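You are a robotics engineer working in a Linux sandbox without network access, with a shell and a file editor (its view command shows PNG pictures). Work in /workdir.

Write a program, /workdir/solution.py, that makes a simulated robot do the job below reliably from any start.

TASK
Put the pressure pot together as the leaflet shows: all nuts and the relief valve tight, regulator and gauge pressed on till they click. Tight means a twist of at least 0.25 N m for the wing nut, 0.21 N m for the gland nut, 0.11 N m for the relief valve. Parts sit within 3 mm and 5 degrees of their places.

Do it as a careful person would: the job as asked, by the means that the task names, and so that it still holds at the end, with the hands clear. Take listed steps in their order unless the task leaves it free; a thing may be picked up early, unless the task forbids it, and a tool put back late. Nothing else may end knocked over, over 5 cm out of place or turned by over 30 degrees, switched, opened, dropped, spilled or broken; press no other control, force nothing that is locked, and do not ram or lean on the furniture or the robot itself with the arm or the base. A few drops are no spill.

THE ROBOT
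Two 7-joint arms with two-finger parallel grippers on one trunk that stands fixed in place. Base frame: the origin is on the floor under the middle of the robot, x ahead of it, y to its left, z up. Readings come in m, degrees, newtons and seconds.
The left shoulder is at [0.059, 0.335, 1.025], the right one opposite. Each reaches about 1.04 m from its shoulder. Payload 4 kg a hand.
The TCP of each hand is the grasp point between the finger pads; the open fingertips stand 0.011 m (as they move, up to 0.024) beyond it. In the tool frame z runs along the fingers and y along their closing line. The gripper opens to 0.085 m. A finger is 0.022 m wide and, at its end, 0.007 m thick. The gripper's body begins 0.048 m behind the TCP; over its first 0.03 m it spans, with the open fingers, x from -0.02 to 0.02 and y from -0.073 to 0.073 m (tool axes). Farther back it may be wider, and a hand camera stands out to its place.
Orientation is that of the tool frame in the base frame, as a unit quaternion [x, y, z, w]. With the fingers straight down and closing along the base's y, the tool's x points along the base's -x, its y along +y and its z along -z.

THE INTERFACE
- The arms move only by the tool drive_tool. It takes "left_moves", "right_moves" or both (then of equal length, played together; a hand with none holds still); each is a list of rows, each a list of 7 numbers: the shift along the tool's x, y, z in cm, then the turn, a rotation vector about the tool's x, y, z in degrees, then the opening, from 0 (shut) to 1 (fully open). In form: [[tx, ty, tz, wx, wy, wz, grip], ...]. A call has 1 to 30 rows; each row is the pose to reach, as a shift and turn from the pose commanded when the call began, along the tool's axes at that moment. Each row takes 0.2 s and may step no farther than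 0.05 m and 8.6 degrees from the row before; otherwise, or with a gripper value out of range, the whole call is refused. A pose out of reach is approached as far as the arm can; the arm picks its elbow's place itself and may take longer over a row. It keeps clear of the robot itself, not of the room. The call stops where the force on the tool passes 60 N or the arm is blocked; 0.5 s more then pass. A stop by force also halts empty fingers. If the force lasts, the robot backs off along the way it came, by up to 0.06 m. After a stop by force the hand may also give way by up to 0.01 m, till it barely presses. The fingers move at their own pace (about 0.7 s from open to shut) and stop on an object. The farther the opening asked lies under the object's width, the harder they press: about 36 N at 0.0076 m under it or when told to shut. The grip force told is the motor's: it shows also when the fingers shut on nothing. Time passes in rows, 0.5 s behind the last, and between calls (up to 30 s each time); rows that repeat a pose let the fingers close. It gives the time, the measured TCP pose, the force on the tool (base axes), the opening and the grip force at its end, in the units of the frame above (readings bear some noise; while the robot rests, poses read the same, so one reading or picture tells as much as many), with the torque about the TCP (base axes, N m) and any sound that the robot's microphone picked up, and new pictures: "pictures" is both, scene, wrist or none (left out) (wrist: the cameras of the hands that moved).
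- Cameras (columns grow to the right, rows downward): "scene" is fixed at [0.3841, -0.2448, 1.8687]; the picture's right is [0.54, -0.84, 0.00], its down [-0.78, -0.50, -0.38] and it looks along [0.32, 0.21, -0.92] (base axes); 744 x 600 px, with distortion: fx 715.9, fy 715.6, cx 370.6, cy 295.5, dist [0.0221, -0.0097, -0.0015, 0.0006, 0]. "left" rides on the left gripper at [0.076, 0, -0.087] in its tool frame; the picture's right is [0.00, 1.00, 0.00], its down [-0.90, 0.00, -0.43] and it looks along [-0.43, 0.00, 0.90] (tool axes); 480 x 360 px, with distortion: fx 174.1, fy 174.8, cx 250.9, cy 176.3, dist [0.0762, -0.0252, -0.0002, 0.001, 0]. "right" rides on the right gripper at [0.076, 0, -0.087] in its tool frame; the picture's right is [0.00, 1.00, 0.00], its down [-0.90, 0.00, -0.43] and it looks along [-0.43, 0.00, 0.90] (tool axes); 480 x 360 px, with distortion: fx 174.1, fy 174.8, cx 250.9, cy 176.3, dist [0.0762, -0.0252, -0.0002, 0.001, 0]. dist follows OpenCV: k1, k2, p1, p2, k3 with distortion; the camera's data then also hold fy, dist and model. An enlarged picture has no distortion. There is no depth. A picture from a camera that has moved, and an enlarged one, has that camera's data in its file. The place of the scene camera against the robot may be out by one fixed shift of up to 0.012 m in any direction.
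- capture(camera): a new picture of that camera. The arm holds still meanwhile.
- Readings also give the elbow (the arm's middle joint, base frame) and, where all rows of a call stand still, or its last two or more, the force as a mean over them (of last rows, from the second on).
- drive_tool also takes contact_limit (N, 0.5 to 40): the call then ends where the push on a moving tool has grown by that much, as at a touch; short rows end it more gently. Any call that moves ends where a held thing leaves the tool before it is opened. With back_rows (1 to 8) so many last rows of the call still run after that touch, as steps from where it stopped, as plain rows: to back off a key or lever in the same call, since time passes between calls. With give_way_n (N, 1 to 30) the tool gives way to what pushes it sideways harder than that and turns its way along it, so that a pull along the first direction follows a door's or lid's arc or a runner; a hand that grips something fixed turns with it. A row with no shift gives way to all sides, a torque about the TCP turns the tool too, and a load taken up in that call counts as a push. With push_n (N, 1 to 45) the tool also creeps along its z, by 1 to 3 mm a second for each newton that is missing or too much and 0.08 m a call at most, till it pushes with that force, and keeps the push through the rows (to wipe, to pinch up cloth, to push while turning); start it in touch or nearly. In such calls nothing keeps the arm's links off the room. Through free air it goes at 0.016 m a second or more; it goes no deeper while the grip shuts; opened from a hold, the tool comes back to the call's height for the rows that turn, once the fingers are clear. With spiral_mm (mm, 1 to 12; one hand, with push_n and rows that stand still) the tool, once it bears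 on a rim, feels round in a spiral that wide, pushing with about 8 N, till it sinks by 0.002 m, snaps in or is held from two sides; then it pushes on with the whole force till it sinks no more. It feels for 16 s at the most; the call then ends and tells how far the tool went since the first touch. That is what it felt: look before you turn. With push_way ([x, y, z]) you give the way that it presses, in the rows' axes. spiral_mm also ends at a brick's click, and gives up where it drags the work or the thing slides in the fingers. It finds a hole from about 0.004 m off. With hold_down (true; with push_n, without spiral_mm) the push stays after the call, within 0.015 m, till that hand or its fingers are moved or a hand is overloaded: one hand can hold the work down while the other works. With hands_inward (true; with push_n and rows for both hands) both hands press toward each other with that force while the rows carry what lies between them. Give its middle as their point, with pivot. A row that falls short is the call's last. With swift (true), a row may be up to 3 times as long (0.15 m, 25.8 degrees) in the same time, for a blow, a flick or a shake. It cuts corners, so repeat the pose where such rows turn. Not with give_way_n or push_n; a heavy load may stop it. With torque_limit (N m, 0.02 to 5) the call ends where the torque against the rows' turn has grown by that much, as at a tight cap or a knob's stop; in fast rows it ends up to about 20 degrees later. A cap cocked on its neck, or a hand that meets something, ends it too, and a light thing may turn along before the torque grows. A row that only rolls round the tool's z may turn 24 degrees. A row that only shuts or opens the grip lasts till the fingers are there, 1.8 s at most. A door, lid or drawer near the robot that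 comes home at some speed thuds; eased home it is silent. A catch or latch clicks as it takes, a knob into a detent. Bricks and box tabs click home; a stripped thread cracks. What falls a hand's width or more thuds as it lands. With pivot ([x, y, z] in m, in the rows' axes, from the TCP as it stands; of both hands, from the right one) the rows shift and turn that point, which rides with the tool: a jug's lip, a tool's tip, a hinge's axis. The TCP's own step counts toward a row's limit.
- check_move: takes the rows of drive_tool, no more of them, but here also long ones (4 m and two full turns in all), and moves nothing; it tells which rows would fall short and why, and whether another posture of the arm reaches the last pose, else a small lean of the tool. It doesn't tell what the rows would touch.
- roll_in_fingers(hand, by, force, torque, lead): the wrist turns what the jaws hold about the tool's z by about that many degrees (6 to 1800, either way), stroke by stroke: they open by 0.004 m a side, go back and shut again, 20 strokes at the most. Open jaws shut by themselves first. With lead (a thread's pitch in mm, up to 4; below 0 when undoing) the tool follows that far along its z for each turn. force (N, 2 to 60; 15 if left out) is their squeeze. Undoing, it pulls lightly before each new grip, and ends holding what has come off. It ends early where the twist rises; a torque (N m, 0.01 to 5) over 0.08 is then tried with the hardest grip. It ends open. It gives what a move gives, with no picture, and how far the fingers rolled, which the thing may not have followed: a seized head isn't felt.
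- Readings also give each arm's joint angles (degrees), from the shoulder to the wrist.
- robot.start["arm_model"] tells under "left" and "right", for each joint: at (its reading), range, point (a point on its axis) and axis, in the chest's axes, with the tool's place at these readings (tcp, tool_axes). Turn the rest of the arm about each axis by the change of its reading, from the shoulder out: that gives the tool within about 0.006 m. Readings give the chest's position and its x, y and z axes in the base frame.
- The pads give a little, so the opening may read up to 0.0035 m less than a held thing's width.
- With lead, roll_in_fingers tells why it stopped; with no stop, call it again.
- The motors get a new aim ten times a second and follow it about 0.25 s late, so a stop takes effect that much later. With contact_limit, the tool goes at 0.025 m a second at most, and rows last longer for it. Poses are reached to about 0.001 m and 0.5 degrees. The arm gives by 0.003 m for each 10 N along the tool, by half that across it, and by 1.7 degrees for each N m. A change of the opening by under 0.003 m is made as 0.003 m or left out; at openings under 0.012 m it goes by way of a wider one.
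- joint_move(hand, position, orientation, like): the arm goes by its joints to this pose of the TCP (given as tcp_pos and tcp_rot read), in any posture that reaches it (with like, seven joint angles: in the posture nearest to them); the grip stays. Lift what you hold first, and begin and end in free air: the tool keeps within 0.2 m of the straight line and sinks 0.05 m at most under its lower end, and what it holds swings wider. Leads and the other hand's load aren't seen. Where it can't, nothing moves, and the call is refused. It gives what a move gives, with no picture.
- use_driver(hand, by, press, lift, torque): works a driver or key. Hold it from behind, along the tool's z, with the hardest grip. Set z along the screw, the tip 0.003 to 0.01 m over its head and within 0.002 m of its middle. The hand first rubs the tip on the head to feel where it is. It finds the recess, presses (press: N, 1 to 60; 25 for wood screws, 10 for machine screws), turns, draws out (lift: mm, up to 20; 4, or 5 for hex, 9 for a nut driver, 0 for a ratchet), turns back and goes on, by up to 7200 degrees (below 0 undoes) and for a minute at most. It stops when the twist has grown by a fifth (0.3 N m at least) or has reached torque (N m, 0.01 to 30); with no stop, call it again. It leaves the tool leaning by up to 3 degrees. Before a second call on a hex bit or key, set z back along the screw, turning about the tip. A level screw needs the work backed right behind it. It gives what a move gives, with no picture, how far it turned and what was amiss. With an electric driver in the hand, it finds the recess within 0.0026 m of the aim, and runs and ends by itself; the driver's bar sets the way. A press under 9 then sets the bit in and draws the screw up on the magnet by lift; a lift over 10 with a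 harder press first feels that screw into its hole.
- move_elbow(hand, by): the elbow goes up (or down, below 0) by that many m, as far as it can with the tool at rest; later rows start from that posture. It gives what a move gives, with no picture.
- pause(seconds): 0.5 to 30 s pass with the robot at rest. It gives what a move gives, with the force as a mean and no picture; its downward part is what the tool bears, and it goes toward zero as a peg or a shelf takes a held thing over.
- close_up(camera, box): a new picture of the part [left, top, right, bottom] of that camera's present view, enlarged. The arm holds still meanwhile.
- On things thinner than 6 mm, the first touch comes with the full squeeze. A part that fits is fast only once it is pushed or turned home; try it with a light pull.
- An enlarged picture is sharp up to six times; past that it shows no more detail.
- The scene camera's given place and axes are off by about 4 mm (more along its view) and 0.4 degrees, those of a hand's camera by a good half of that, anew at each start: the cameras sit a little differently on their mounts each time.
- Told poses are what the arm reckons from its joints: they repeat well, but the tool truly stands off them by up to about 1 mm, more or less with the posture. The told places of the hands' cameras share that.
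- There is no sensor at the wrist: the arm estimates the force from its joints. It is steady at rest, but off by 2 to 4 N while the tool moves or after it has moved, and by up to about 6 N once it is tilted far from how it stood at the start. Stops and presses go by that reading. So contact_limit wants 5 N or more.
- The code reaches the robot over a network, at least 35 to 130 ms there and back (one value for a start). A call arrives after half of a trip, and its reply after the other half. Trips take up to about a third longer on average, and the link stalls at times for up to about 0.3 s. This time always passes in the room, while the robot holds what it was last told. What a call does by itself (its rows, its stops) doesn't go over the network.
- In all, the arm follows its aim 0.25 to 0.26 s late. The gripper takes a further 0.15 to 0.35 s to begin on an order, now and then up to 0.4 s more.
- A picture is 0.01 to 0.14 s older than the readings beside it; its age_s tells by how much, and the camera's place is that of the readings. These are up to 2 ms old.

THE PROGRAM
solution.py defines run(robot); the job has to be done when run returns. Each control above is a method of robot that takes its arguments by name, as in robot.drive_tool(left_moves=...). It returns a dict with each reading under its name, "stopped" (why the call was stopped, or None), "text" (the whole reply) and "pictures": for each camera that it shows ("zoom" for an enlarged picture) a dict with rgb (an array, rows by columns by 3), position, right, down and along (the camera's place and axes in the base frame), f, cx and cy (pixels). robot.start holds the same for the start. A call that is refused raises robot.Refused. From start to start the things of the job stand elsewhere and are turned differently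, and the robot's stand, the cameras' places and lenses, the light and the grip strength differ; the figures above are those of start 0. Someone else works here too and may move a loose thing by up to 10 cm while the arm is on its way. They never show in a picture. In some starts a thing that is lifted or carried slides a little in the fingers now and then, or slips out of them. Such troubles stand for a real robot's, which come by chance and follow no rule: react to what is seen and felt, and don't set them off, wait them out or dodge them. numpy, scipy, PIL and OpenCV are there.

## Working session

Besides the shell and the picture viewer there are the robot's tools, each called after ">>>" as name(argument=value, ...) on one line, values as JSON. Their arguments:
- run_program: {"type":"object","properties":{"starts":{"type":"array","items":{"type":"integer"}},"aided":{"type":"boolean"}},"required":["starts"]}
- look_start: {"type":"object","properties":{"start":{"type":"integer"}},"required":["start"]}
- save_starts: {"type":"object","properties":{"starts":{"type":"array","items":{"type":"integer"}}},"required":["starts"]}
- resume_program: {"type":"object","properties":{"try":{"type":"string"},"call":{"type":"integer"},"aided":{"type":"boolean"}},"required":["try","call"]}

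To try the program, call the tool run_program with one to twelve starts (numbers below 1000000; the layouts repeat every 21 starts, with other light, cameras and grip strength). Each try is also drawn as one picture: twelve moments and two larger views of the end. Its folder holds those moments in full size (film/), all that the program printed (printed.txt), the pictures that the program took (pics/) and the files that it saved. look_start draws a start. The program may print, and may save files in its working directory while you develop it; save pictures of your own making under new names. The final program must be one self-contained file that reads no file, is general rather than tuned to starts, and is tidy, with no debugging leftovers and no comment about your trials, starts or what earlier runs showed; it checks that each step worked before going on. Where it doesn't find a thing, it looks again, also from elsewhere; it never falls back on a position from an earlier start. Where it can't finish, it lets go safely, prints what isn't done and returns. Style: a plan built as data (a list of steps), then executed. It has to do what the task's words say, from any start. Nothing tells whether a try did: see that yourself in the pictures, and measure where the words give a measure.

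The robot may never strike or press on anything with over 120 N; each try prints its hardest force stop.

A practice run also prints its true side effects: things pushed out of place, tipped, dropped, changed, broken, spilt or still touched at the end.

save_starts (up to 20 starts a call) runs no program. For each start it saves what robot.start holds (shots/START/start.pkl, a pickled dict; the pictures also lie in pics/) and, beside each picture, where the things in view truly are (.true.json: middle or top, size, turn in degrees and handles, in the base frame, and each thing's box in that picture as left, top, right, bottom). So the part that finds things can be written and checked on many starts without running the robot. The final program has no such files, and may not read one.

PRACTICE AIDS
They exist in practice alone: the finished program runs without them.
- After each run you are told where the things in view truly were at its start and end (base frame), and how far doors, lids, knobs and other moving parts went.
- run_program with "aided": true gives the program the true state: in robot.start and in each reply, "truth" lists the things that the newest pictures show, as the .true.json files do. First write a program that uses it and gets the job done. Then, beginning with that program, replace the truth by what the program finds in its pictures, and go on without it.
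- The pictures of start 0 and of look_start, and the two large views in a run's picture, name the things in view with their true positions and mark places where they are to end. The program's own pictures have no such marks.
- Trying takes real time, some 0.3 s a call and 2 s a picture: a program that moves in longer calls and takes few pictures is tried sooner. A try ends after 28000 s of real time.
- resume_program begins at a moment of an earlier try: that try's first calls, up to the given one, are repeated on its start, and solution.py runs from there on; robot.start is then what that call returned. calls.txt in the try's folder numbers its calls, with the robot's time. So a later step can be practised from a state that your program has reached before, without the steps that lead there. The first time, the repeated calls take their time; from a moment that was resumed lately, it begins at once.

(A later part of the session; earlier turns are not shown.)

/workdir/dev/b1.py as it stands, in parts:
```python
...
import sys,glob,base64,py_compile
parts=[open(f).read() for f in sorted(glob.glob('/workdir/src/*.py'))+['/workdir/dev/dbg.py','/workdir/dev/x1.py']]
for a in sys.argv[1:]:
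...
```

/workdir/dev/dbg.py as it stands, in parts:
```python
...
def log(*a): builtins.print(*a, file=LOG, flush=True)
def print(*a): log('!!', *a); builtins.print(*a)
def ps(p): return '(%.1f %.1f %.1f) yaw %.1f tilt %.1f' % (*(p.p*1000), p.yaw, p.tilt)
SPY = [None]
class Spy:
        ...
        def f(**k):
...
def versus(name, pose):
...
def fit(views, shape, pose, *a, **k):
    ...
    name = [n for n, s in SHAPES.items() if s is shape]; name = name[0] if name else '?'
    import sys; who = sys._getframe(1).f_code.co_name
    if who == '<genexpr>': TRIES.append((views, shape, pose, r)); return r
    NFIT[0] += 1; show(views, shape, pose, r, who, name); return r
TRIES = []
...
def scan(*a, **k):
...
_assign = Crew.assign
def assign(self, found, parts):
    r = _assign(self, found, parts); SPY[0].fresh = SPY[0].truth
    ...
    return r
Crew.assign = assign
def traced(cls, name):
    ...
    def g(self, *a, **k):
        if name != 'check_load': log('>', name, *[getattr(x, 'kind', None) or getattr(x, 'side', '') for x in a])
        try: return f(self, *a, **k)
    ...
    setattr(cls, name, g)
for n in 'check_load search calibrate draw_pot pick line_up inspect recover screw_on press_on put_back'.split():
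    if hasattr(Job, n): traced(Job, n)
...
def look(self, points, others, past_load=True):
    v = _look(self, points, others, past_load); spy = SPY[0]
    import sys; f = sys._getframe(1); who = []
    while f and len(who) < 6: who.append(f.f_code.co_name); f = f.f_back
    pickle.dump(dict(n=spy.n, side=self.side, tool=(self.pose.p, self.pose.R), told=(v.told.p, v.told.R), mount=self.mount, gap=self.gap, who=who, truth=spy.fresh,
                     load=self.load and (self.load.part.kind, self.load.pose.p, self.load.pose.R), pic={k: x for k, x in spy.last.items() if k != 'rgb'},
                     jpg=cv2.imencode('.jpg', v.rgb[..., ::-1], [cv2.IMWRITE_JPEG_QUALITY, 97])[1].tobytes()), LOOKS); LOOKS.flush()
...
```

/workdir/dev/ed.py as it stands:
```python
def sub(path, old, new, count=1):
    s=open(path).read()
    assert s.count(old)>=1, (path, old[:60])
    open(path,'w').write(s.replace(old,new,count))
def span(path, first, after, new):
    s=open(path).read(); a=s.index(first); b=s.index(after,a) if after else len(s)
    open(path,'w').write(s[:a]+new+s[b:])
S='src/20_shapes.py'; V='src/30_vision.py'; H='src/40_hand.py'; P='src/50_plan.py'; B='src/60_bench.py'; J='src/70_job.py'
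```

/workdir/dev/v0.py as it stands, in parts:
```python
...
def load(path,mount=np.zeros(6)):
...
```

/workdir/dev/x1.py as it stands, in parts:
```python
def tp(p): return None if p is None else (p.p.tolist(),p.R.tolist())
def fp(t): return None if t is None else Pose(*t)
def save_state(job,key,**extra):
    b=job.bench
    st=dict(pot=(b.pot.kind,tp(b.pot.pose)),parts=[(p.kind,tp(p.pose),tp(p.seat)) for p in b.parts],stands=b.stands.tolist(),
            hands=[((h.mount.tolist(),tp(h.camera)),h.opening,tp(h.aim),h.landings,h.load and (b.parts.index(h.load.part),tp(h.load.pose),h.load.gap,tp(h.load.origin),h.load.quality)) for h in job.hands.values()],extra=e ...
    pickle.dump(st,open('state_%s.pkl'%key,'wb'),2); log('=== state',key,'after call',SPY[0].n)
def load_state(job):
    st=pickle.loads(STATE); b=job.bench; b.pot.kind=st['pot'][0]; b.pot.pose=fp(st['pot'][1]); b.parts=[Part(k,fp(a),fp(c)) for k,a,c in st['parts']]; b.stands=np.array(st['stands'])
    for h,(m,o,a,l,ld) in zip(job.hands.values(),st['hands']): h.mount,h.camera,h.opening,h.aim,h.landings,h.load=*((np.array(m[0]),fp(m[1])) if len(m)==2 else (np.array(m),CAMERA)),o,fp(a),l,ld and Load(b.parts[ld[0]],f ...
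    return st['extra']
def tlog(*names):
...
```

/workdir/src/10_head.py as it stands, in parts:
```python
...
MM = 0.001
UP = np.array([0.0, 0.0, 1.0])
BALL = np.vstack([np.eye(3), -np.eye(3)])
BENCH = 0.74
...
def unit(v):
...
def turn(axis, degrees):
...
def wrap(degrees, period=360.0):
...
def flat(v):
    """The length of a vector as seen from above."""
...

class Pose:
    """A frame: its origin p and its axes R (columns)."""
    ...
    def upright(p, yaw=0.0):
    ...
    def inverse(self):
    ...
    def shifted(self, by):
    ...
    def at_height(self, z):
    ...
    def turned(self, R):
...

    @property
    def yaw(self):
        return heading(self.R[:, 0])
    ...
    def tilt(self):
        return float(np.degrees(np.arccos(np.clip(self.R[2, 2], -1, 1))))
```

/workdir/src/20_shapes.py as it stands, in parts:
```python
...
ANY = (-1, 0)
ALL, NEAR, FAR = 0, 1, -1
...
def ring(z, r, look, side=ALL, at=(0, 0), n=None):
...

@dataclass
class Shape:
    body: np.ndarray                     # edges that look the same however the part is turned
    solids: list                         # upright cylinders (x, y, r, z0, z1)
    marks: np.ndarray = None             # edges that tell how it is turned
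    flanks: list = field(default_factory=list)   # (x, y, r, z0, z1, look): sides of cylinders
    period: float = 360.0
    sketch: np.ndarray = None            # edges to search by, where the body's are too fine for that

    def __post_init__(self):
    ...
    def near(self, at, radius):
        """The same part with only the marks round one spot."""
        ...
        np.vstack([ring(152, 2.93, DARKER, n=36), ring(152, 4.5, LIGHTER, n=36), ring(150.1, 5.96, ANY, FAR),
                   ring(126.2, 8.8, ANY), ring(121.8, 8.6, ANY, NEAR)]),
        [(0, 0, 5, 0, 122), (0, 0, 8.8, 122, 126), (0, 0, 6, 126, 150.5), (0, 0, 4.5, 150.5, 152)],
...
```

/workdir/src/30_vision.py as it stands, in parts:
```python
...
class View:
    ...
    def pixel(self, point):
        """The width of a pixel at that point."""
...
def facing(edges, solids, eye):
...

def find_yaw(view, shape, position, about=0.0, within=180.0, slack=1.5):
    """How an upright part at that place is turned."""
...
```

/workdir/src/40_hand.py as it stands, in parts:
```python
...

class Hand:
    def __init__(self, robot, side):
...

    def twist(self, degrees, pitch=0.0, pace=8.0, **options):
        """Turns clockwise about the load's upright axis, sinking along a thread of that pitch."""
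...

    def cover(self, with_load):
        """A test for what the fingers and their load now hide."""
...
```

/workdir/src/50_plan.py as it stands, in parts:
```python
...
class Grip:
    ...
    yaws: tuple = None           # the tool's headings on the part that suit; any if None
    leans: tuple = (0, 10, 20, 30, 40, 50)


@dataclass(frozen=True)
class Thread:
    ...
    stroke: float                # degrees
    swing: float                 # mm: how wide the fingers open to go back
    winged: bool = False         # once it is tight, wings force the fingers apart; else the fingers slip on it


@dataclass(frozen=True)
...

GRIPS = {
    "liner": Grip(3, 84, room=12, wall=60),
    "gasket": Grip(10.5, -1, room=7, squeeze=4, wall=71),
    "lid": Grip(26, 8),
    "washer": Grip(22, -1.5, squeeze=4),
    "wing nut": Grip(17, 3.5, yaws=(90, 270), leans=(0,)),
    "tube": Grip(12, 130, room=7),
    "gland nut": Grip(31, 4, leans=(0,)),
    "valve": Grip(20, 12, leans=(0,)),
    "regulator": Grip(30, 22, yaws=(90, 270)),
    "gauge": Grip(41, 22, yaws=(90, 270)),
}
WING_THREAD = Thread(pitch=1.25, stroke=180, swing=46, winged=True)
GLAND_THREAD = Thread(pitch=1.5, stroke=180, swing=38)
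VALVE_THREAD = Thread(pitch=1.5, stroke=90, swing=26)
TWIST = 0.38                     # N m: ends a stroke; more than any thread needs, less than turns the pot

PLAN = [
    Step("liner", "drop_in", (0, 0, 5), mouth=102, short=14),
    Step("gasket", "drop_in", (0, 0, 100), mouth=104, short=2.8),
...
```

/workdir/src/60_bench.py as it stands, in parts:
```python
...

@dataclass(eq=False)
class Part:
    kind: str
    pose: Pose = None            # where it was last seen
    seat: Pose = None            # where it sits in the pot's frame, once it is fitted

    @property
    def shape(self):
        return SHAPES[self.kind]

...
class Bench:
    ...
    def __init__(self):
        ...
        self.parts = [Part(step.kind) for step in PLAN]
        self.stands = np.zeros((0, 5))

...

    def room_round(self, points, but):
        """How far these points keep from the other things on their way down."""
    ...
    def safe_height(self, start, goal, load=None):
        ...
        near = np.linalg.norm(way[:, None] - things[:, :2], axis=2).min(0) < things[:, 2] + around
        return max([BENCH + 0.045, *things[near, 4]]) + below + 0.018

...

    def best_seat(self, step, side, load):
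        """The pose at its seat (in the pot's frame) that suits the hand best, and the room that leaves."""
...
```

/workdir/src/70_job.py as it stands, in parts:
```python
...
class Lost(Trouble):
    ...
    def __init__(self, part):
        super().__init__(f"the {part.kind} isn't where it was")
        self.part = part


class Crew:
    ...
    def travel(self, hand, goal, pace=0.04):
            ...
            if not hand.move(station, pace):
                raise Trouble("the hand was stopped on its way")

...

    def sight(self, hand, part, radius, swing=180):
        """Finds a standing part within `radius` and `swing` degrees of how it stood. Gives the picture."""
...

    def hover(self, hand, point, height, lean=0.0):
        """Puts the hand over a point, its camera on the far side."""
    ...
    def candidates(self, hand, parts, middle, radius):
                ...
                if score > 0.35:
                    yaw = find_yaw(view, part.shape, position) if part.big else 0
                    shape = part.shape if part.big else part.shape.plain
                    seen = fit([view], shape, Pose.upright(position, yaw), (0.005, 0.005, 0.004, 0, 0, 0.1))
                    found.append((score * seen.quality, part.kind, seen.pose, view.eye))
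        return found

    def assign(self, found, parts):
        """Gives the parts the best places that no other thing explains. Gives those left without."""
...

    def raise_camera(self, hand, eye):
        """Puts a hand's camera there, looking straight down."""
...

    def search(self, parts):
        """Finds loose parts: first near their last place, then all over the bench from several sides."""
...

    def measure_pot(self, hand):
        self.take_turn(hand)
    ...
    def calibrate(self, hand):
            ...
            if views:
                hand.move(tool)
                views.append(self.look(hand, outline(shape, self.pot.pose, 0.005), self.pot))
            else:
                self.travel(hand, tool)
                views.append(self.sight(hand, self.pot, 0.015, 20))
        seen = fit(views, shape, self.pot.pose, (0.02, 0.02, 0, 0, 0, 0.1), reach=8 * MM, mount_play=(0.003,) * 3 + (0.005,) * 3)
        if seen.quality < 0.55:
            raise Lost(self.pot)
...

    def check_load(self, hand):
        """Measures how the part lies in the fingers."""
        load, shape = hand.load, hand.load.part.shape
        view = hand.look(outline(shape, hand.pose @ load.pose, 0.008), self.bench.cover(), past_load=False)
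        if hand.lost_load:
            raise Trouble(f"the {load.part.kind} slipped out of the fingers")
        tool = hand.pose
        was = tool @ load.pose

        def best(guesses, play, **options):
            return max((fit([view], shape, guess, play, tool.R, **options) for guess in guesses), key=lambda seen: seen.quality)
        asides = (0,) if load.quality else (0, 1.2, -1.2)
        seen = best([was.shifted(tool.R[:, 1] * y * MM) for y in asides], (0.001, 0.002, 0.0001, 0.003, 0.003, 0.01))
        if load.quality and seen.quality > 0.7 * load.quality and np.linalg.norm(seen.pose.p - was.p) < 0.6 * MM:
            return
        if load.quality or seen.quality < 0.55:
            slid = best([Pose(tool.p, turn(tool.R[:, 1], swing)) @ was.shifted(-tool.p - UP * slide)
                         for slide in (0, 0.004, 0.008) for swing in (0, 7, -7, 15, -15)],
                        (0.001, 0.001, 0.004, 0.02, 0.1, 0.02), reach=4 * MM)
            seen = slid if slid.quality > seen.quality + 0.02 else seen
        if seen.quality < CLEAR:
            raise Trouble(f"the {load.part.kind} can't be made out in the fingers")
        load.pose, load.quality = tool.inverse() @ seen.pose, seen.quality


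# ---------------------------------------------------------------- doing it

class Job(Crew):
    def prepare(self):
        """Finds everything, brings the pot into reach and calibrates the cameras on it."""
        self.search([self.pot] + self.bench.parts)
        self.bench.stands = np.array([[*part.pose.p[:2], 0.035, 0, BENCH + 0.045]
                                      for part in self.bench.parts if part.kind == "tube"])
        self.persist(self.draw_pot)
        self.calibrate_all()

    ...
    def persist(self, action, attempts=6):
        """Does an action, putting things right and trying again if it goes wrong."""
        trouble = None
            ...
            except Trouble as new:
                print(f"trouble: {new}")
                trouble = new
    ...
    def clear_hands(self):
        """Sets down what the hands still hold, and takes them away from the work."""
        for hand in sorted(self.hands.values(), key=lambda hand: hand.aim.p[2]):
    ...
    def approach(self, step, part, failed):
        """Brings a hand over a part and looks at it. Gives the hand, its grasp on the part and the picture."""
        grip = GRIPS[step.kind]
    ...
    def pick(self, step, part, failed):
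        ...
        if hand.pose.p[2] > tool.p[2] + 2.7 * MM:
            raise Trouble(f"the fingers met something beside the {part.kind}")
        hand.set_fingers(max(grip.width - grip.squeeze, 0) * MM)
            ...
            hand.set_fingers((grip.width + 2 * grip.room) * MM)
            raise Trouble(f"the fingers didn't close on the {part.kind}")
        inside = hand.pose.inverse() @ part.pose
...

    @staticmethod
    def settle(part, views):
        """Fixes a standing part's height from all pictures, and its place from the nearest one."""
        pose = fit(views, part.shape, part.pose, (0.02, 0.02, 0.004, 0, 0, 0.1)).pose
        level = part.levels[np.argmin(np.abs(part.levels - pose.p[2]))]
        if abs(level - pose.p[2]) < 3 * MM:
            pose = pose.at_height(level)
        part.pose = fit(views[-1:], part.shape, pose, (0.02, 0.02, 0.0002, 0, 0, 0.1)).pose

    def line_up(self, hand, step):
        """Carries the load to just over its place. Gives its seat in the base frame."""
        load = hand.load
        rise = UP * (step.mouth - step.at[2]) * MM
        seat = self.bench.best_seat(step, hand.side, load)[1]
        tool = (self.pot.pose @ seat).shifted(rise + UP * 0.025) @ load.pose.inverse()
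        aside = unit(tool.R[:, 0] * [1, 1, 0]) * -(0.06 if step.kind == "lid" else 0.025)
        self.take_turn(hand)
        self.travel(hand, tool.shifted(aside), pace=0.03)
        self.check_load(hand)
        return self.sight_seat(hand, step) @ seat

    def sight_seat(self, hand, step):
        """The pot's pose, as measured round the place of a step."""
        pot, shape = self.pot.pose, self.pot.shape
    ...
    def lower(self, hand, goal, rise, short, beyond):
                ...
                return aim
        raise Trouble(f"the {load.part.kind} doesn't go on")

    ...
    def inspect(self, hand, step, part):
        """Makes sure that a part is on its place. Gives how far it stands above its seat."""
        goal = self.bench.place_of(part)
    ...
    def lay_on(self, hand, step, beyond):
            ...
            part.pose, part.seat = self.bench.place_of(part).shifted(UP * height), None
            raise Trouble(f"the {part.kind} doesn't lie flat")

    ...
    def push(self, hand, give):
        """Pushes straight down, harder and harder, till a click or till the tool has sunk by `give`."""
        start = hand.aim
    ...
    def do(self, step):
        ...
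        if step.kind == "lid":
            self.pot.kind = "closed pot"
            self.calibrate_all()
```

```bash
cd /workdir; cp -r src /tmp/src_028; cat > /tmp/e1.py <<'EOF'
exec(open('dev/ed.py').read())
HD='src/10_head.py'
sub(HD,'''    @property
    def yaw(self):''','''    def swung(self, R, about):
        return self.shifted(-about).turned(R).at(R @ (self.p - about) + about)

    @property
    def yaw(self):''')
sub(HD,'''        return self.shifted(-about).turned(R).at(R @ (self.p - about) + about)
''','''        return Pose(R @ (self.p - about) + about, R @ self.R)

    def spun(self, degrees):
        """Turned about its own z."""
        return Pose(self.p, self.R @ turn(UP, degrees))
''')
sub(HD,'''class Pose:''','''def degrees_between(a, b):
    return float(np.degrees(np.arccos(np.clip(np.dot(a, b), -1, 1))))


class Pose:''')
sub(HD,"return float(np.degrees(np.arccos(np.clip(self.R[2, 2], -1, 1))))","return degrees_between(self.R[:, 2], UP)")

span(V,'def find_yaw(','@dataclass\nclass Sighting','''def likeliest(view, shape, poses, slack=1.5):
    """The one of these poses that the picture bears out best. Edges that it hides count as open."""
    def support(pose):
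        edges, share = seen_edges(view, shape, pose), 0.0
        if len(edges):
            _, _, offsets, step = steps_across(view, edges, pose, slack)
            step = np.maximum((step * np.exp(-0.25 * (offsets / slack) ** 2)).max(1), 0)
            share = np.sum(step / (step + 3 * FAINT) - 0.25)
        return share
    return max(poses, key=support)


def find_yaw(view, shape, pose, within=180.0):
    """That pose, turned about the part's axis as the picture has it."""
    if shape.marks is None:
        return pose
    step = np.clip(np.degrees(1.5 * view.pixel(pose.p) / np.hypot(*shape.marks[:, :2].T).max()), 1, 3)
    angles = np.arange(0, min(within, shape.period / 2) + step, step)
    return likeliest(view, Shape(shape.marks, shape.solids / MM), [pose.spun(s * a) for a in angles for s in (1, -1)])


''')
sub(S,"ring(126.2, 8.8, ANY), ring(121.8, 8.6, ANY, NEAR)]),","ring(126.2, 8.8, ANY), ring(121.8, 8.6, ANY, NEAR), ring(0.3, 5, ANY, NEAR)]),")

span(H,'@dataclass\nclass Load','class Hand','''@dataclass
class Load:
    part: "Part"
    pose: Pose           # in the tool's frame
    gap: float           # of the fingers as they took it
    quality: float = 0   # of its last sighting in the fingers


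''')
span(H,'    def twist(','    def cover(','''    def twist(self, axis, degrees, pitch=0.0, **options):
        """Turns clockwise about an upright axis, sinking along a thread of that pitch. Gives how far it came."""
        start = self.aim
        poses = [start.swung(turn(UP, -angle), axis).shifted(-UP * pitch * angle / 360)
                 for angle in np.linspace(0, degrees, int(np.ceil(abs(degrees) / 8)) + 1)[1:]]
        return degrees if self.drive(poses, held=True, **options) else (start.yaw - self.aim.yaw + 20) % 360 - 20

''')

sub(P,'''    leans: tuple = (0, 10, 20, 30, 40, 50)
''','''    leans: tuple = (0, 10, 20, 30, 40, 50)
    pegged: bool = False         # whether it waits on a peg, and is better set down on the bare bench
''')
sub(P,'''    swing: float                 # mm: how wide the fingers open to go back
''','''    swing: float                 # mm: how wide the fingers open to go back
    free: float                  # the turns that it takes at least
    most: float                  # and at most, till it is tight
''')
span(P,'GRIPS = {','PLAN = [','''GRIPS = {
    "liner": Grip(3, 73, room=12, wall=60),
    "gasket": Grip(10.5, -1, room=7, squeeze=6, wall=71),
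    "lid": Grip(26, 8),
    "washer": Grip(22, -1.5, squeeze=4),
    "wing nut": Grip(17, 3.5, yaws=(90, 270), leans=(0,)),
    "tube": Grip(12, 130, room=7),
    "gland nut": Grip(31, 4, leans=(0,), pegged=True),
    "valve": Grip(20, 12, leans=(0,), pegged=True),
    "regulator": Grip(30, 22, yaws=(90, 240, 255, 270, 285, 300), pegged=True),
    "gauge": Grip(41, 22, yaws=(60, 75, 90, 105, 120, 240, 255, 270, 285, 300), pegged=True),
}
WING_THREAD = Thread(pitch=1.25, stroke=180, swing=46, free=6.0, most=8.2, winged=True)
GLAND_THREAD = Thread(pitch=1.5, stroke=180, swing=38, free=2.75, most=4.4)
VALVE_THREAD = Thread(pitch=1.5, stroke=90, swing=26, free=3.75, most=5.3)

''')
sub(P,'mouth=102, short=14','mouth=102, short=25')

span(B,'@dataclass(eq=False)','    @property\n    def shape','''@dataclass(eq=False)
class Part:
    kind: str
    pose: Pose = None            # where it was last seen
    missing: bool = True         # whether it has to be looked for
    home: Pose = None            # where it stood at first
    seat: Pose = None            # where it sits in the pot's frame, once it is fitted

''')
span(B,'        self.stands = np.zeros','    def room_round','''        self.stands = np.zeros((0, 5))               # what holds the tube
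        self.boards = np.zeros((0, 5))               # what the other parts wait on

    def note_homes(self):
        for part in self.parts:
            part.home = part.pose
        self.stands = np.array([[*part.home.p[:2], 0.035, 0, BENCH + 0.045] for part in self.parts if part.kind == "tube"])
        self.boards = np.array([[*part.home.p[:2], part.shape.radius + 0.035, 0, part.levels[0]]
                                for part in self.parts if part.levels[0] > BENCH])

    def place_of(self, part):
        return self.pot.pose @ part.seat if part.seat else part.pose

    def solids(self, *but, sure=False):
        """All things but these, as upright cylinders; if `sure`, only those whose place is known."""
        things = [part for part in [self.pot] + self.parts if part not in but and self.place_of(part)
                  and not (sure and (self.pot if part.seat else part).missing)]
        return np.vstack([np.zeros((0, 5))] + [cylinders(part.shape, self.place_of(part)) for part in things])

    def obstacles(self, but=None):
        """Everything but one part, as cylinders that reach down to the bench."""
        return np.vstack([self.stands, self.solids(but)]) * [1, 1, 1, 0, 1]

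    def cover(self, *but):
        """A test for what all things but these hide."""
        solids = self.solids(*but, sure=True)
        return lambda points, eye: behind(solids, points + 2.5 * MM * unit(eye - points), eye, 0.5 * MM)

    def viewer(self, part, with_marks=True):
        """A test for the share of a part that shows to the camera of a tool."""
        hidden, pose, shape = self.cover(part), self.place_of(part), part.shape
        points = pose(AROUND * shape.radius + UP * shape.height / 2)

        def shows(tool):
            eye = (tool @ CAMERA).p
            share = 1 - hidden(points, eye).mean()
            if with_marks and shape.marks is not None:
                marks = facing(shape.marks, shape.solids, pose.inverse()(eye))
                share = min(share, 1.7 * np.sum(~hidden(pose(marks[:, :3]), eye)) / len(shape.marks))
            return share
        return shows

    def vantage(self, side, part, tool):
        """That pose of a tool, rolled no more than it takes to see the part well."""
        shows = self.viewer(part)
        rolls = [tool.spun(roll) for roll in (0, 45, -45, 90, -90, 135, -135, 180)]
        return max(rolls, key=lambda rolled: min(shows(rolled), 0.9) * (spin_left(side, rolled) > 0))

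    def free_spot(self, side):
        """A place on the bare bench that this hand reaches."""
        taken = np.vstack([self.obstacles(), self.boards])
        spots = [np.array([x, y, BENCH]) for x in np.arange(FRONT + 0.06, 0.8, 0.01) for y in np.arange(-0.5, 0.5, 0.01)]
        return max(spots, key=lambda spot: min(
            (np.hypot(*(taken[:, :2] - spot[:2]).T) - taken[:, 2] - 0.5 * (taken[:, 4] - BENCH)).min(),
            0.07, 5 * reach_left(side, Pose(spot + UP * 0.22, POINTING_DOWN))) - 0.03 * flat(spot - self.pot.pose.p))

''')
sub(B,"return max([BENCH + 0.045, *things[near, 4]]) + below + 0.018","return max([BENCH + 0.045, *things[near, 4]]) + below + (0.03 if load and load.part.big else 0.018)")
EOF
python3 /tmp/e1.py && grep -n "swung\|spun" src/10_head.py
```

```text
80:    def swung(self, R, about):
83:    def spun(self, degrees):
```

```bash
cd /workdir; cat > /tmp/e2.py <<'EOF'
exec(open('dev/ed.py').read())
sub(P,'Grip(41, 22, yaws=(60, 75, 90, 105, 120, 240, 255, 270, 285, 300), pegged=True)','Grip(41, 22, pegged=True)')
span(J,'    def sight(self','    def hover(','''    @staticmethod
    def locate(view, part, radius, swing):
        """A standing part within `radius` and `swing` degrees of how it stood."""
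        score, position = scan(view, part.shape, part.pose.p, radius)[0]
        guess = find_yaw(view, part.shape, Pose(position, part.pose.R), swing)
        seen = fit([view], part.shape, guess, (0.02, 0.02, 0.004, 0, 0, 0.1), reach=(6 if part.big else 3) * MM)
        return seen if score > 0.3 else Sighting(seen.pose, 0.0)

    def sight(self, hand, part, radius, swing=180):
        """Measures anew where a part stands. Gives the picture."""
        view = self.look(hand, outline(part.shape, part.pose, radius), part)
        seen = self.locate(view, part, radius, swing)
        if seen.quality < CLEAR:
            raise Lost(part)
        if part is self.pot:
            seen = fit([view], part.shape, seen.pose.at_height(BENCH), (0.02, 0.02, 0, 0, 0, 0.1))
        part.pose = seen.pose
        return view

''')
sub(J,'''        super().__init__(f"the {part.kind} isn't where it was")
        self.part = part
''','''        super().__init__(f"the {part.kind} isn't where it was")
        part.missing = True
''')
sub(J,'''                    yaw = find_yaw(view, part.shape, position) if part.big else 0
                    shape = part.shape if part.big else part.shape.plain
                    seen = fit([view], shape, Pose.upright(position, yaw), (0.005, 0.005, 0.004, 0, 0, 0.1))
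''','''                    shape = part.shape if part.big else part.shape.plain
                    seen = fit([view], shape, find_yaw(view, shape, Pose(position)), (0.005, 0.005, 0.004, 0, 0, 0.1))
''')
span(J,'    def assign(','    def raise_camera','''    def assign(self, found):
        """Gives the missing parts the best places that no other thing explains."""
        def trust(candidate):
            score, kind, pose, _ = candidate
            return score * 0.55 ** sum(kind == k and flat(pose.p - p) < 0.01 for k, p in self.doubts)
        for _, kind, pose, eye in sorted((c for c in found if trust(c) > 0.3), key=trust, reverse=True):
            part = next((part for part in self.missing if part.kind == kind), None)
            if part:
                top = pose.p + UP * part.shape.height
                beyond = eye + (top - eye) * (eye[2] - BENCH) / (eye[2] - top[2])
                if not behind(self.bench.solids(sure=True), beyond[None], eye, 3 * MM)[0]:
                    level = part.levels[np.argmin(np.abs(part.levels - pose.p[2]))]
                    along = (level - pose.p[2]) / (top[2] - eye[2]) * (top - eye)
                    part.pose, part.missing = pose.shifted(along), False

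''')
span(J,'    def search(','    def measure_pot','''    @property
    def missing(self):
        return [part for part in [self.pot] + self.bench.parts if part.missing]

    def search(self):
        """Finds the missing parts: first near their last place, then all over the bench from several sides."""
        for part in self.missing:
            if part.pose:
                last = part.pose.at_height(BENCH).p
                hand = self.free_hand(last)
                self.take_turn(hand)
                self.raise_camera(hand, np.array([np.clip(last[0] - 0.1, 0.5, 0.7), last[1], BENCH + 0.38]))
                self.assign(self.candidates(hand, [part], last, 0.125))
                if not part.missing and flat(part.pose.p - last) < 0.004:
                    self.doubts.append((part.kind, last))
        for ahead, aside in ((0.55, 0.24), (0.66, 0.36), (0.5, 0.16)):
            if self.missing:
                for hand in self.hands.values():
                    if hand.load or abs(hand.aim.p[1]) < 0.15 or hand.aim.p[1] * SHOULDERS[hand.side][1] < 0:
                        self.park(hand)
                self.assign(self.survey(self.missing, ahead, aside))
        if self.missing:
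            raise Trouble("can't find the " + ", ".join(part.kind for part in self.missing))

''')
sub(J,'''                hand.move(tool)
                views.append(self.look(hand, outline(shape, self.pot.pose, 0.005), self.pot))
            else:
                self.travel(hand, tool)
                views.append(self.sight(hand, self.pot, 0.015, 20))
''','''                hand.move(tool)
            else:
                self.travel(hand, tool)
            views.append(self.look(hand, outline(shape, self.pot.pose, 0.01), self.pot))
''')
sub(J,'''        seen = fit(views, shape, self.pot.pose, (0.02, 0.02, 0, 0, 0, 0.1), reach=8 * MM, mount_play=(0.003,) * 3 + (0.005,) * 3)
''','''        guess = self.locate(views[0], self.pot, 0.015, 20).pose.at_height(BENCH)
        seen = fit(views, shape, guess, (0.02, 0.02, 0, 0, 0, 0.1), reach=8 * MM, mount_play=(0.003,) * 3 + (0.005,) * 3)
''')
span(J,'    def check_load(',None,'''    def check_load(self, hand):
        """Measures how the part lies in the fingers."""
        load, part, shape = hand.load, hand.load.part, hand.load.part.shape
        view = hand.look(outline(shape, hand.pose @ load.pose, 0.012), self.bench.cover(), past_load=False)
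        if hand.lost_load:
            raise Trouble(f"the {part.kind} slipped out of the fingers")
        tool = hand.pose
        was = tool @ load.pose
        spun = find_yaw(view, shape, was, 20 if load.quality else 0)
        axes = np.column_stack([np.cross(tool.R[:, 1], was.R[:, 2]), tool.R[:, 1], was.R[:, 2]])

        def best(guesses, play, **options):
            def trust(seen):
                return seen.quality - 0.003 * degrees_between(seen.pose.R[:, 2], was.R[:, 2]) - 3 * np.linalg.norm(seen.pose.p - was.p)
            return max((fit([view], shape, guess, play, axes, **options) for guess in guesses), key=trust)
        asides = (0,) if load.quality else (0, 1.2, -1.2)
        seen = best([spun.shifted(tool.R[:, 1] * y * MM) for y in asides], (0.001, 0.002, 0.0001, 0.003, 0.003, 0.02))
        steady = seen.quality > max(0.7 * load.quality, CLEAR)
        if steady and not load.quality:
            load.pose, load.quality = tool.inverse() @ seen.pose, seen.quality
        elif steady and np.linalg.norm(seen.pose.p - was.p) < 0.6 * MM:
            twisted = wrap((was.inverse() @ seen.pose).yaw)
            load.pose = load.pose.spun(twisted if abs(twisted) > 1.2 else 0)
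        else:
            sags = (0, 5, -5, 10, -10) if GRIPS[part.kind].wall else (0,)
            seen = best([seen.pose] + [spun.swung(turn(axes[:, 1], swing) @ turn(axes[:, 0], sag), tool.p).shifted(-UP * slide)
                                       for slide in (0, 0.005) for swing in (0, 5, -5, 12, -12) for sag in sags],
                        (0.003, 0.002, 0.004, 0.1 if len(sags) > 1 else 0.02, 0.1, 0.05), reach=4 * MM)
            if seen.quality < CLEAR:
                raise Trouble(f"the {part.kind} can't be made out in the fingers")
            load.pose, load.quality = tool.inverse() @ seen.pose, seen.quality
            slid = np.linalg.norm(seen.pose.p - was.p) > 1.2 * MM or degrees_between(seen.pose.R[:, 2], was.R[:, 2]) > 3
            if slid and shape.radius + shape.height < 0.08 and not part.big:
                raise Trouble(f"the {part.kind} slid in the fingers")
''')
import os; os.rename(J,'src/70_crew.py')
sub('dev/ed.py',"J='src/70_job.py'","C='src/70_crew.py'; J='src/75_job.py'")
EOF
python3 /tmp/e2.py; cat > src/75_job.py <<'EOF'


# ---------------------------------------------------------------- doing it

@dataclass
class Work:
    """How far a step has come."""
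    step: Step
    part: Part
    failed: list = field(default_factory=list)       # the tool's axes in the grasps tried
    hand: Hand = None                                # that put the part on
    grasp: Pose = None                               # where its tool last held it, in the pot's frame
    fast: bool = False                               # felt to be tight, or heard to click


class Job(Crew):
    def prepare(self):
        """Finds everything, brings the pot into reach and calibrates the cameras on it."""
        self.search()
        self.bench.note_homes()
        self.persist(self.draw_pot)
        self.calibrate_all()

    def calibrate_all(self):
        for hand in sorted(self.hands.values(), key=lambda hand: flat(hand.aim.p - self.pot.pose.p)):
            self.persist(lambda: self.calibrate(hand))

    def persist(self, action, attempts=7):
        """Does an action, putting things right and trying again if it goes wrong."""
        trouble = None
        for _ in range(attempts):
            try:
                if trouble:
                    self.recover()
                return action()
            except Trouble as new:
                print(f"trouble: {new}")
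                trouble = new
        raise trouble

    def recover(self):
        """Frees the hands and finds what is missing."""
        for hand in self.hands.values():
            if hand.lost_load:
                part = hand.load.part
                part.pose, part.missing = Pose.upright((hand.pose @ hand.load.pose).at_height(BENCH).p), True
                hand.load = None
            elif hand.load and not self.pot.missing:
                self.put_back(hand)
        pot_moved = self.pot.missing
        self.search()
        if pot_moved:
            self.draw_pot()

    def put_back(self, hand):
        """Sets the load down where it can be taken anew."""
        load, part = hand.load, hand.load.part
        goal = Pose(self.bench.free_spot(hand.side), part.home.R) if GRIPS[part.kind].pegged else part.home
        goal = max((goal.spun(yaw) for yaw in range(0, 360, 15)), key=lambda goal: self.bench.ease(hand.side, load, goal))
        rise = 0.045 if part.kind == "tube" else 0.02
        self.travel(hand, goal.shifted(UP * (rise + 0.02)) @ load.pose.inverse())
        part.pose = self.lower(hand, goal, rise, 0, 4 * MM, slack=0.012)
        hand.load = None
        hand.set_fingers(load.gap + 0.012)

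    def clear_hands(self):
        """Sets down what the hands still hold, and takes them away from the work."""
        for hand in sorted(self.hands.values(), key=lambda hand: hand.aim.p[2]):
            with suppress(Trouble):
                if hand.load and not hand.lost_load:
                    self.put_back(hand)
            with suppress(Trouble):
                if hand.load and not hand.lost_load:
                    hand.touch(hand.aim.at_height(BENCH + 0.025))
                    hand.set_fingers(hand.gap + 0.012)
                hand.load = None
                self.park(hand)

EOF
sed -n '/^    def draw_pot/,/^    # -* taking and bringing/p' /tmp/src_028/70_job.py >> src/75_job.py
cat >> src/75_job.py <<'EOF'

    def approach(self, work):
        """Brings a hand over a part and looks at it. Gives the hand, its grasp on the part and the picture."""
        part, grip = work.part, GRIPS[work.part.kind]
        for _ in range(4):
            room, side, grasp = self.bench.best_grasp(work.step, part, work.failed)
            if room < 1.5 * MM and flat(part.pose.p - self.pot.pose.p) < 0.125:
                self.draw_pot(part)
                room, side, grasp = self.bench.best_grasp(work.step, part, work.failed)
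            if room < -1.5 * MM:
                break
            hand, before = self.hands[side], part.pose
            self.take_turn(hand)
            hand.opening = (grip.width + 2 * grip.room) * MM
            tool = part.pose @ grasp
            high = tool.at_height(self.bench.safe_height(tool, tool))
            self.travel(hand, self.bench.vantage(side, part, high))
            view = self.sight(hand, part, 0.015)
            if flat(part.pose.p - before.p) < 0.008 and abs(wrap(part.pose.yaw - before.yaw, part.shape.period)) < 10:
                part.pose = Pose(part.pose.p, before.R).spun(wrap(part.pose.yaw - before.yaw, part.shape.period))
                if degrees_between(hand.aim.R[:, 0], high.R[:, 0]) > 10:
                    hand.move(high)
                return hand, grasp, view
        raise Lost(part)

    def pick(self, work):
        hand, grasp, view = self.approach(work)
        part, grip, views = work.part, GRIPS[work.part.kind], [view]
        shows = self.bench.viewer(part, with_marks=False)
        work.failed.append(hand.aim.R)
        hand.move((part.pose @ grasp).shifted(UP * max(0.02, part.shape.height - grip.tips * MM + 0.008)))
        if shows(hand.pose) > 0.7:
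            views.append(self.sight(hand, part, 0.005, 8))
        self.settle(part, views)
        tool = part.pose @ grasp
        hand.touch(tool)
        if hand.pose.p[2] > tool.p[2] + 2.7 * MM:
            raise Trouble(f"the fingers met something beside the {part.kind}")
        hand.set_fingers(max(grip.width - grip.squeeze, 0) * MM)
        if not max(grip.width - 3, 1) * MM < hand.gap < (grip.width + 3) * MM:
            hand.set_fingers((grip.width + 2 * grip.room) * MM)
            raise Trouble(f"the fingers didn't close on the {part.kind}")
        inside = hand.pose.inverse() @ part.pose
        inside.p[1] = grasp.inverse().p[1]
        hand.load, part.pose = Load(part, inside, hand.gap), None
        if shows(hand.pose) > 0.7:
            self.check_load(hand)
        hand.shift(UP * 0.015, pace=0.01)
        return hand

    @staticmethod
    def settle(part, views):
        """Fixes a standing part's height from all pictures, and its place from the nearest one."""
        pose = fit(views, part.shape, part.pose, (0.02, 0.02, 0.004, 0, 0, 0.1)).pose
        level = part.levels[np.argmin(np.abs(part.levels - pose.p[2]))]
        if abs(level - pose.p[2]) < 3 * MM:
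            pose = pose.at_height(level)
        part.pose = fit(views[-1:], part.shape, pose, (0.02, 0.02, 0.0002, 0, 0, 0.1)).pose

    def line_up(self, hand, step):
        """Carries the load to just over its place. Gives its seat in the base frame."""
        load = hand.load
        seat = self.bench.best_seat(step, hand.side, load)[1]
        over = (self.pot.pose @ seat).shifted(UP * ((step.mouth - step.at[2]) * MM + 0.025))
        tool = over @ load.pose.inverse()
        aside = unit(tool.R[:, 0] * [1, 1, 0]) * -(0.06 if step.kind == "lid" else 0.025)
        high = tool.shifted(aside).at_height(max(tool.p[2], self.bench.safe_height(hand.aim, tool, load)))
        self.take_turn(hand)
        self.travel(hand, high, pace=0.03)
        self.check_load(hand)
        if high.p[2] > tool.p[2] + 0.015:
            hand.move(over.shifted(aside) @ load.pose.inverse(), pace=0.03)
            self.check_load(hand)
        return self.sight_seat(hand, step) @ seat

    def sight_seat(self, hand, step):
        """The pot's pose, as measured round the place of a step."""
        pot, shape = self.pot.pose, self.pot.shape
        spot = pot(np.array([*step.at[:2], min(step.mouth - 8, 130)]) * MM)
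        view = self.look(hand, outline(shape, pot, 0.005) if hand.load.part.big else spot + BALL * 0.042, self.pot)
        seen = fit([view], shape, pot, (0.003, 0.003, 0.0002, 0, 0, 0.01), reach=4 * MM)
        if seen.quality < CLEAR:
            raise Lost(self.pot)
        if hand.load.part.big:
            return pot if flat(seen.pose.p - pot.p) < 1 * MM else seen.pose
        self.pot.pose = seen.pose
        return fit([view], shape.near(step.at, 14), seen.pose, (0.001, 0.001, 0.0002, 0, 0, 0), reach=1.2 * MM).pose

    def lower(self, hand, goal, rise, short, beyond, slack):
        """Lowers the load from `rise` over its goal to `short` over it, or by `beyond` more if it doesn't
        touch. Where it is held up by over `slack`, it tries a little aside. Gives the goal that worked."""
        load = hand.load
        along, across = unit(hand.aim.R[:, 0] * [1, 1, 0]), hand.aim.R[:, 1]
        for tries, (a, b) in enumerate([(0, 0), (0, 0), (1, 0), (-1, 0), (0, 1), (0, -1), (2, 0), (-2, 0)]):
            aim = goal.shifted((a * along + b * across) * 0.9 * MM)
            if tries:
                hand.shift(UP * 0.008, pace=0.01)
                self.check_load(hand)
            for height in (0.012, 0.002):
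                if not hand.move(aim.shifted(UP * (rise + height)) @ load.pose.inverse(), pace=0.02):
                    raise Trouble("the hand was stopped on its way")
            hand.touch(aim.shifted(UP * (short - beyond)) @ load.pose.inverse())
            if hand.lost_load:
                raise Trouble(f"the {load.part.kind} slipped out of the fingers")
            if (hand.pose @ load.pose).p[2] - goal.p[2] < short + slack:
                return aim
        raise Trouble(f"the {load.part.kind} doesn't go on")

    def put_on(self, work, beyond=3 * MM):
        """Brings the part onto its place, and still holds it there."""
        step = work.step
        hand = next((hand for hand in self.hands.values() if hand.load), None) or self.pick(work)
        rise, short = (step.mouth - step.at[2]) * MM, step.short * MM
        goal = self.lower(hand, self.line_up(hand, step), rise, short, beyond, np.clip((rise - short) / 2, 1.7 * MM, 4 * MM))
        work.part.seat, work.hand, work.fast, hand.load = self.pot.pose.inverse() @ goal, hand, False, None

    def let_go(self, work):
        step = work.step
        work.grasp = self.pot.pose.inverse() @ work.hand.aim
        work.hand.set_fingers((step.thread.swing if step.thread else GRIPS[step.kind].width + 7) * MM)

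    def grip_again(self, work):
        hand, tool = work.hand, self.pot.pose @ work.grasp
        hand.opening = (work.step.thread.swing if work.step.thread else GRIPS[work.step.kind].width + 7) * MM
        self.travel(hand, tool.shifted(UP * 0.03))
        hand.touch(tool)
        hand.set_fingers(0)

    def inspect(self, work):
        """Makes sure that a part is on its place. Gives how far it stands above its seat."""
        hand, step, part, shape = work.hand, work.step, work.part, work.part.shape
        tool = self.pot.pose @ work.grasp
        top = self.bench.place_of(part).p[2] + shape.height + (0.09 if part.big else 0.035)
        tool = tool.at_height(max(top, self.bench.safe_height(tool, tool)))
        self.take_turn(hand)
        self.travel(hand, tool)
        if step.keyed and not part.big and self.bench.viewer(part)(tool) < 0.8:
            self.travel(hand, self.bench.vantage(hand.side, part, tool))
        if step.thread or step.keyed and not part.big:
            view = self.look(hand, outline(self.pot.shape, self.pot.pose, 0.005), self.pot)
            seen = fit([view], self.pot.shape, self.pot.pose, (0.003, 0.003, 0.0002, 0, 0, 0.02), reach=5 * MM)
            if seen.quality < CLEAR:
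                raise Lost(self.pot)
            self.pot.pose, part.seat = seen.pose, Pose(np.array(step.at) * MM, part.seat.R)
        goal = self.bench.place_of(part)
        view = self.look(hand, outline(shape, goal, 0.015), part)
        goal = find_yaw(view, shape, goal, 180 if step.thread else 0 if part.big else 25)
        play = 0.001 if part.big else 0.0002
        seen = max((fit([view], shape, goal.shifted(UP * rise * MM), (play, play, 0.003, 0.02, 0.02, 0.1))
                    for rise in (0, 2.5, 5, 8)), key=lambda seen: seen.quality)
        if seen.quality < CLEAR or flat(seen.pose.p - goal.p) > 2.2 * MM or seen.pose.tilt > 4:
            part.pose, part.seat = seen.pose, None
            raise Lost(part)
        part.seat = self.pot.pose.inverse() @ Pose.upright(goal.p, seen.pose.yaw)
        return seen.pose.p[2] - goal.p[2]

    # ------------------------------------------------------------ the ways to fit a part

    def lay_on(self, work, beyond):
        part = work.part
        if not part.seat:
            self.put_on(work, beyond)
            self.let_go(work)
        height = self.inspect(work)
        if height > 4 * MM:
            part.pose, part.seat = self.bench.place_of(part).shifted(UP * height), None
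            raise Trouble(f"the {part.kind} doesn't lie flat")

    def drop_in(self, work):
        self.lay_on(work, 0)

    def set_down(self, work):
        self.lay_on(work, 3 * MM)

    def pot_follows(self, hand, axis):
        """Whether the pot has turned along with a part, about that axis."""
        before, shape = self.pot.pose, self.pot.shape
        view = self.look(hand, outline(shape, before, 0.02), self.pot)
        guess = likeliest(view, shape, [before.swung(turn(UP, -angle), axis) for angle in np.arange(0, 45, 0.7)])
        seen = fit([view], shape, guess, (0.003, 0.003, 0.0002, 0, 0, 0.02))
        if seen.quality < CLEAR or wrap(before.yaw - seen.pose.yaw) < 2.5:
            return False
        self.pot.pose = seen.pose
        return True

    def tighten(self, work, free, most):
        """Turns a part down in strokes, and lets go. After `free` turns it goes on in short steps till the pot
        turns along or the wings force the fingers apart, or, slipping on a round part, for `most` turns."""
        hand, thread, gap = work.hand, work.step.thread, work.hand.gap
        axis = self.bench.place_of(work.part).p
        free, most, gone = 360 * free, 360 * most, 0.0
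        stroke = thread.stroke if free else 0
        try:
            while gone < most and not work.fast:
                if stroke < 3:
                    hand.set_fingers(thread.swing * MM)
                    stroke = -hand.twist(axis, -self.bench.roll_back(hand.side, hand.aim, work, gone))
                    hand.set_fingers(0)
                if hand.gap < GRIPS[work.step.kind].width * MM - 3.5 * MM:
                    raise Trouble(f"the fingers didn't close on the {work.step.kind}")
                gap = min(gap, hand.gap)
                if gone < free - 1:
                    asked = min(stroke, free - gone)
                    angle = hand.twist(axis, asked, thread.pitch * MM, torque_limit=SAFE_TWIST)
                    work.fast = angle < asked and self.pot_follows(hand, axis)
                else:
                    angle = hand.twist(axis, min(stroke, 20), thread.pitch * MM)
                    work.fast = self.pot_follows(hand, axis) or thread.winged and hand.gap > gap + 1 * MM
                gone, stroke = gone + max(angle, 5), stroke - angle
            work.fast = work.fast or not thread.winged
        finally:
            self.let_go(work)

    def screw_on(self, work):
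        thread = work.step.thread
        if not work.part.seat:
            self.put_on(work)
            self.tighten(work, thread.free, thread.most)
        height = self.inspect(work)
        for _ in range(2):
            if work.fast and height < SEATED:
                break
            work.fast = False
            self.grip_again(work)
            self.tighten(work, 0, max(height, 0) / MM / thread.pitch + 2)
            height = self.inspect(work)
        if not (work.fast and height < SEATED):
            raise Trouble(f"the {work.step.kind} doesn't come tight")

    @staticmethod
    def push(hand, give):
        """Pushes straight down, harder and harder, till a click or till the tool has sunk by `give`."""
        start = hand.aim
        for depth in np.arange(0.008, 0.045, 0.006):
            going = hand.drive([start.shifted(-UP * depth)], held=True, contact_limit=40)
            clicked, sunk = hand.heard_click, start.p[2] - hand.pose.p[2]
            if clicked or not going or sunk > give:
                break
        hand.drive([start.shifted(-UP * sunk)], held=True)
        return clicked

    def push_on_top(self, work):
        hand, shape = work.hand, work.part.shape
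        hand.opening = 2 * shape.solids[np.argmax(shape.solids[:, 4]), 2] - 0.008
        top = self.bench.place_of(work.part).p + UP * (shape.height + tip_length(hand.opening))
        tool = Pose(top, tool_axes(swing_and_twist(hand.aim.R)[1]))
        self.travel(hand, tool.shifted(UP * 0.015))
        hand.touch(tool.shifted(-UP * 0.002))
        work.fast = self.push(hand, 0.006) or work.fast

    def press_on(self, work):
        part = work.part
        if not part.seat:
            self.put_on(work)
            work.fast = self.push(work.hand, 0.006)
            self.let_go(work)
        for _ in range(4):
            if self.inspect(work) > SEATED or not work.fast:
                self.push_on_top(work)
            elif abs(part.seat.yaw) > 3.5:
                self.grip_again(work)
                work.hand.twist(self.bench.place_of(part).p, part.seat.yaw)
                self.let_go(work)
            else:
                return
        raise Trouble(f"the {work.step.kind} doesn't click into its place")

    def do(self, step):
        loose = [part for part in self.bench.parts if part.kind == step.kind and not part.seat]
        work = Work(step, min(loose, key=lambda part: flat(part.pose.p - self.pot.pose.p)))
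        self.persist(lambda: getattr(self, step.way)(work))
        if step.kind == "lid":
            self.pot.kind = "closed pot"
            self.calibrate_all()
EOF
```

```text
(no output)
```

```bash
cd /workdir; cat > /tmp/e3.py <<'EOF'
exec(open('dev/ed.py').read())
sub(P,'''most=5.3)
''','''most=5.3)
SAFE_TWIST = 0.45                # N m: more than any thread needs
SEATED = 3.2 * MM                # a part that is seen no higher than this over its seat is down on it
''')
sub(J,'''    fast: bool = False                               # felt''','''    stroke: float = 0                                # degrees that the wrist may still turn it on
    fast: bool = False                               # felt''')
sub(J,'''        stroke = thread.stroke if free else 0
''','')
sub(J,'''                if stroke < 3:
                    hand.set_fingers(thread.swing * MM)
                    stroke = -hand.twist(axis, -self.bench.roll_back(hand.side, hand.aim, work, gone))
                    hand.set_fingers(0)
''','''                if work.stroke < 3:
                    hand.set_fingers(thread.swing * MM)
                    hand.twist(axis, -thread.stroke)
                    hand.set_fingers(0)
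                    work.stroke += thread.stroke
''')
sub(J,'''                    asked = min(stroke, free - gone)
''','''                    asked = min(work.stroke, free - gone)
''')
sub(J,'''                    work.fast = angle < asked and self.pot_follows(hand, axis)
''','''                    free = free if angle == asked else 0
''')
sub(J,'min(stroke, 20)','min(work.stroke, 20)')
sub(J,'gone, stroke = gone + max(angle, 5), stroke - angle','gone, work.stroke = gone + max(angle, 5), work.stroke - angle')
sub(J,'''            self.put_on(work)
            self.tighten(''','''            self.put_on(work)
            work.stroke = thread.stroke
            self.tighten(''')
sub(B,'''    def best_seat(''','''    def ease(self, side, load, goal):
        """How well a hand can set its load down at that pose."""
        tool = goal @ load.pose.inverse()
        room = self.room_for(tool, round(load.gap + 0.012, 3), load.part)
        margin = min(reach_left(side, tool.shifted(UP * 0.08)), spin_left(side, tool) * MM, room, 0.006)
        return margin - 1e-5 * abs(spin(side, tool) - 180)

    def best_seat(''')
D='dev/dbg.py'
span(D,'def assign(self, found, parts):','Crew.assign = assign','''def assign(self, found):
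    parts = self.missing; _assign(self, found); SPY[0].fresh = SPY[0].truth
    for kind in {p.kind: 0 for p in parts}:
        mine = [p.pose for p in parts if p.kind == kind and not p.missing]
        c = sorted([f for f in found if f[1] == kind], key=lambda f: -f[0])
        log('  assign', kind, *['%.2f %s' % (max([f[0] for f in c if flat(f[2].p - p.p) < 0.012] or [0]), versus(kind, p) or ps(p)) for p in mine], '| next', ['%.2f (%.0f %.0f)' % (f[0], *(f[2].p[:2]*1000)) for f in c if all(flat(f[2].p - p.p) > 0.012 for p in mine)][:1])
''')
sub(D,"*[getattr(x, 'kind', None) or getattr(x, 'side', '') for x in a])","*[getattr(getattr(x, 'step', x), 'kind', None) or getattr(x, 'side', '') for x in a])")
sub(D,"recover screw_on press_on put_back","recover screw_on press_on put_back tighten grip_again push_on_top")
sub(D,"    import sys; who = sys._getframe(1).f_code.co_name\n","    import sys; who = sys._getframe(1).f_code.co_name\n    if who == 'pot_follows' and abs(wrap(r.pose.yaw - sys._getframe(1).f_locals['before'].yaw)) < 0.7 and r.quality > 0.6: return r\n")
sub(D,"    import sys; f = sys._getframe(1); who = []\n    while f and len(who) < 6: who.append(f.f_code.co_name); f = f.f_back\n","    import sys; f = sys._getframe(1); who = []\n    while f and len(who) < 6: who.append(f.f_code.co_name); f = f.f_back\n    if 'pot_follows' in who: return v\n")
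X='dev/x1.py'
sub(X,"parts=[(p.kind,tp(p.pose),tp(p.seat)) for p in b.parts],stands=b.stands.tolist(),","parts=[(p.kind,tp(p.pose),tp(p.seat),tp(p.home)) for p in b.parts],stands=b.stands.tolist(),boards=b.boards.tolist(),")
sub(X,"h.load.gap,tp(h.load.origin),h.load.quality","h.load.gap,h.load.quality")
sub(X,"b.parts=[Part(k,fp(a),fp(c)) for k,a,c in st['parts']]; b.stands=np.array(st['stands'])","b.pot.missing=False; b.parts=[Part(k,fp(a),False,fp(h[0] if h else a),fp(c)) for k,a,c,*h in st['parts']]; b.stands=np.array(st['stands']); b.boards=np.array(st.get('boards',b.boards))")
sub(X,"Load(b.parts[ld[0]],fp(ld[1]),ld[2],fp(ld[3]),ld[4])","Load(b.parts[ld[0]],fp(ld[1]),ld[2],ld[-1])")
EOF
python3 /tmp/e3.py; cat > /tmp/t1.py <<'EOF'

def run(robot):
    robot=Spy(robot); job=Job(robot); load_state(job)
    try:
        # regulator: inspect from a good side, twist it back
        step=PLAN[13]; part=job.bench.parts[13]; hand=job.hands['left']
        work=Work(step,part,[],hand,job.pot.pose.inverse()@hand.aim.at_height(0.8986),fast=True)
        work.grasp=job.pot.pose.inverse()@Pose((job.bench.place_of(part).p*[1,1,0])+UP*0.904,hand.aim.R)
        job.press_on(work); tlog('regulator')
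        for i in (7,8): job.do(PLAN[i]); tlog('pot')
        # first wing nut again
        log('ALL DONE')
    except Exception:
        log('FAILED',traceback.format_exc()); builtins.print('FAILED')
    job.clear_hands()
EOF
python3 dev/b1.py 28_100:14 /tmp/t1.py && python3 -m pyflakes <(cat src/*.py) 2>&1 | head
```

```text
python3.13: No module named pyflakes
```

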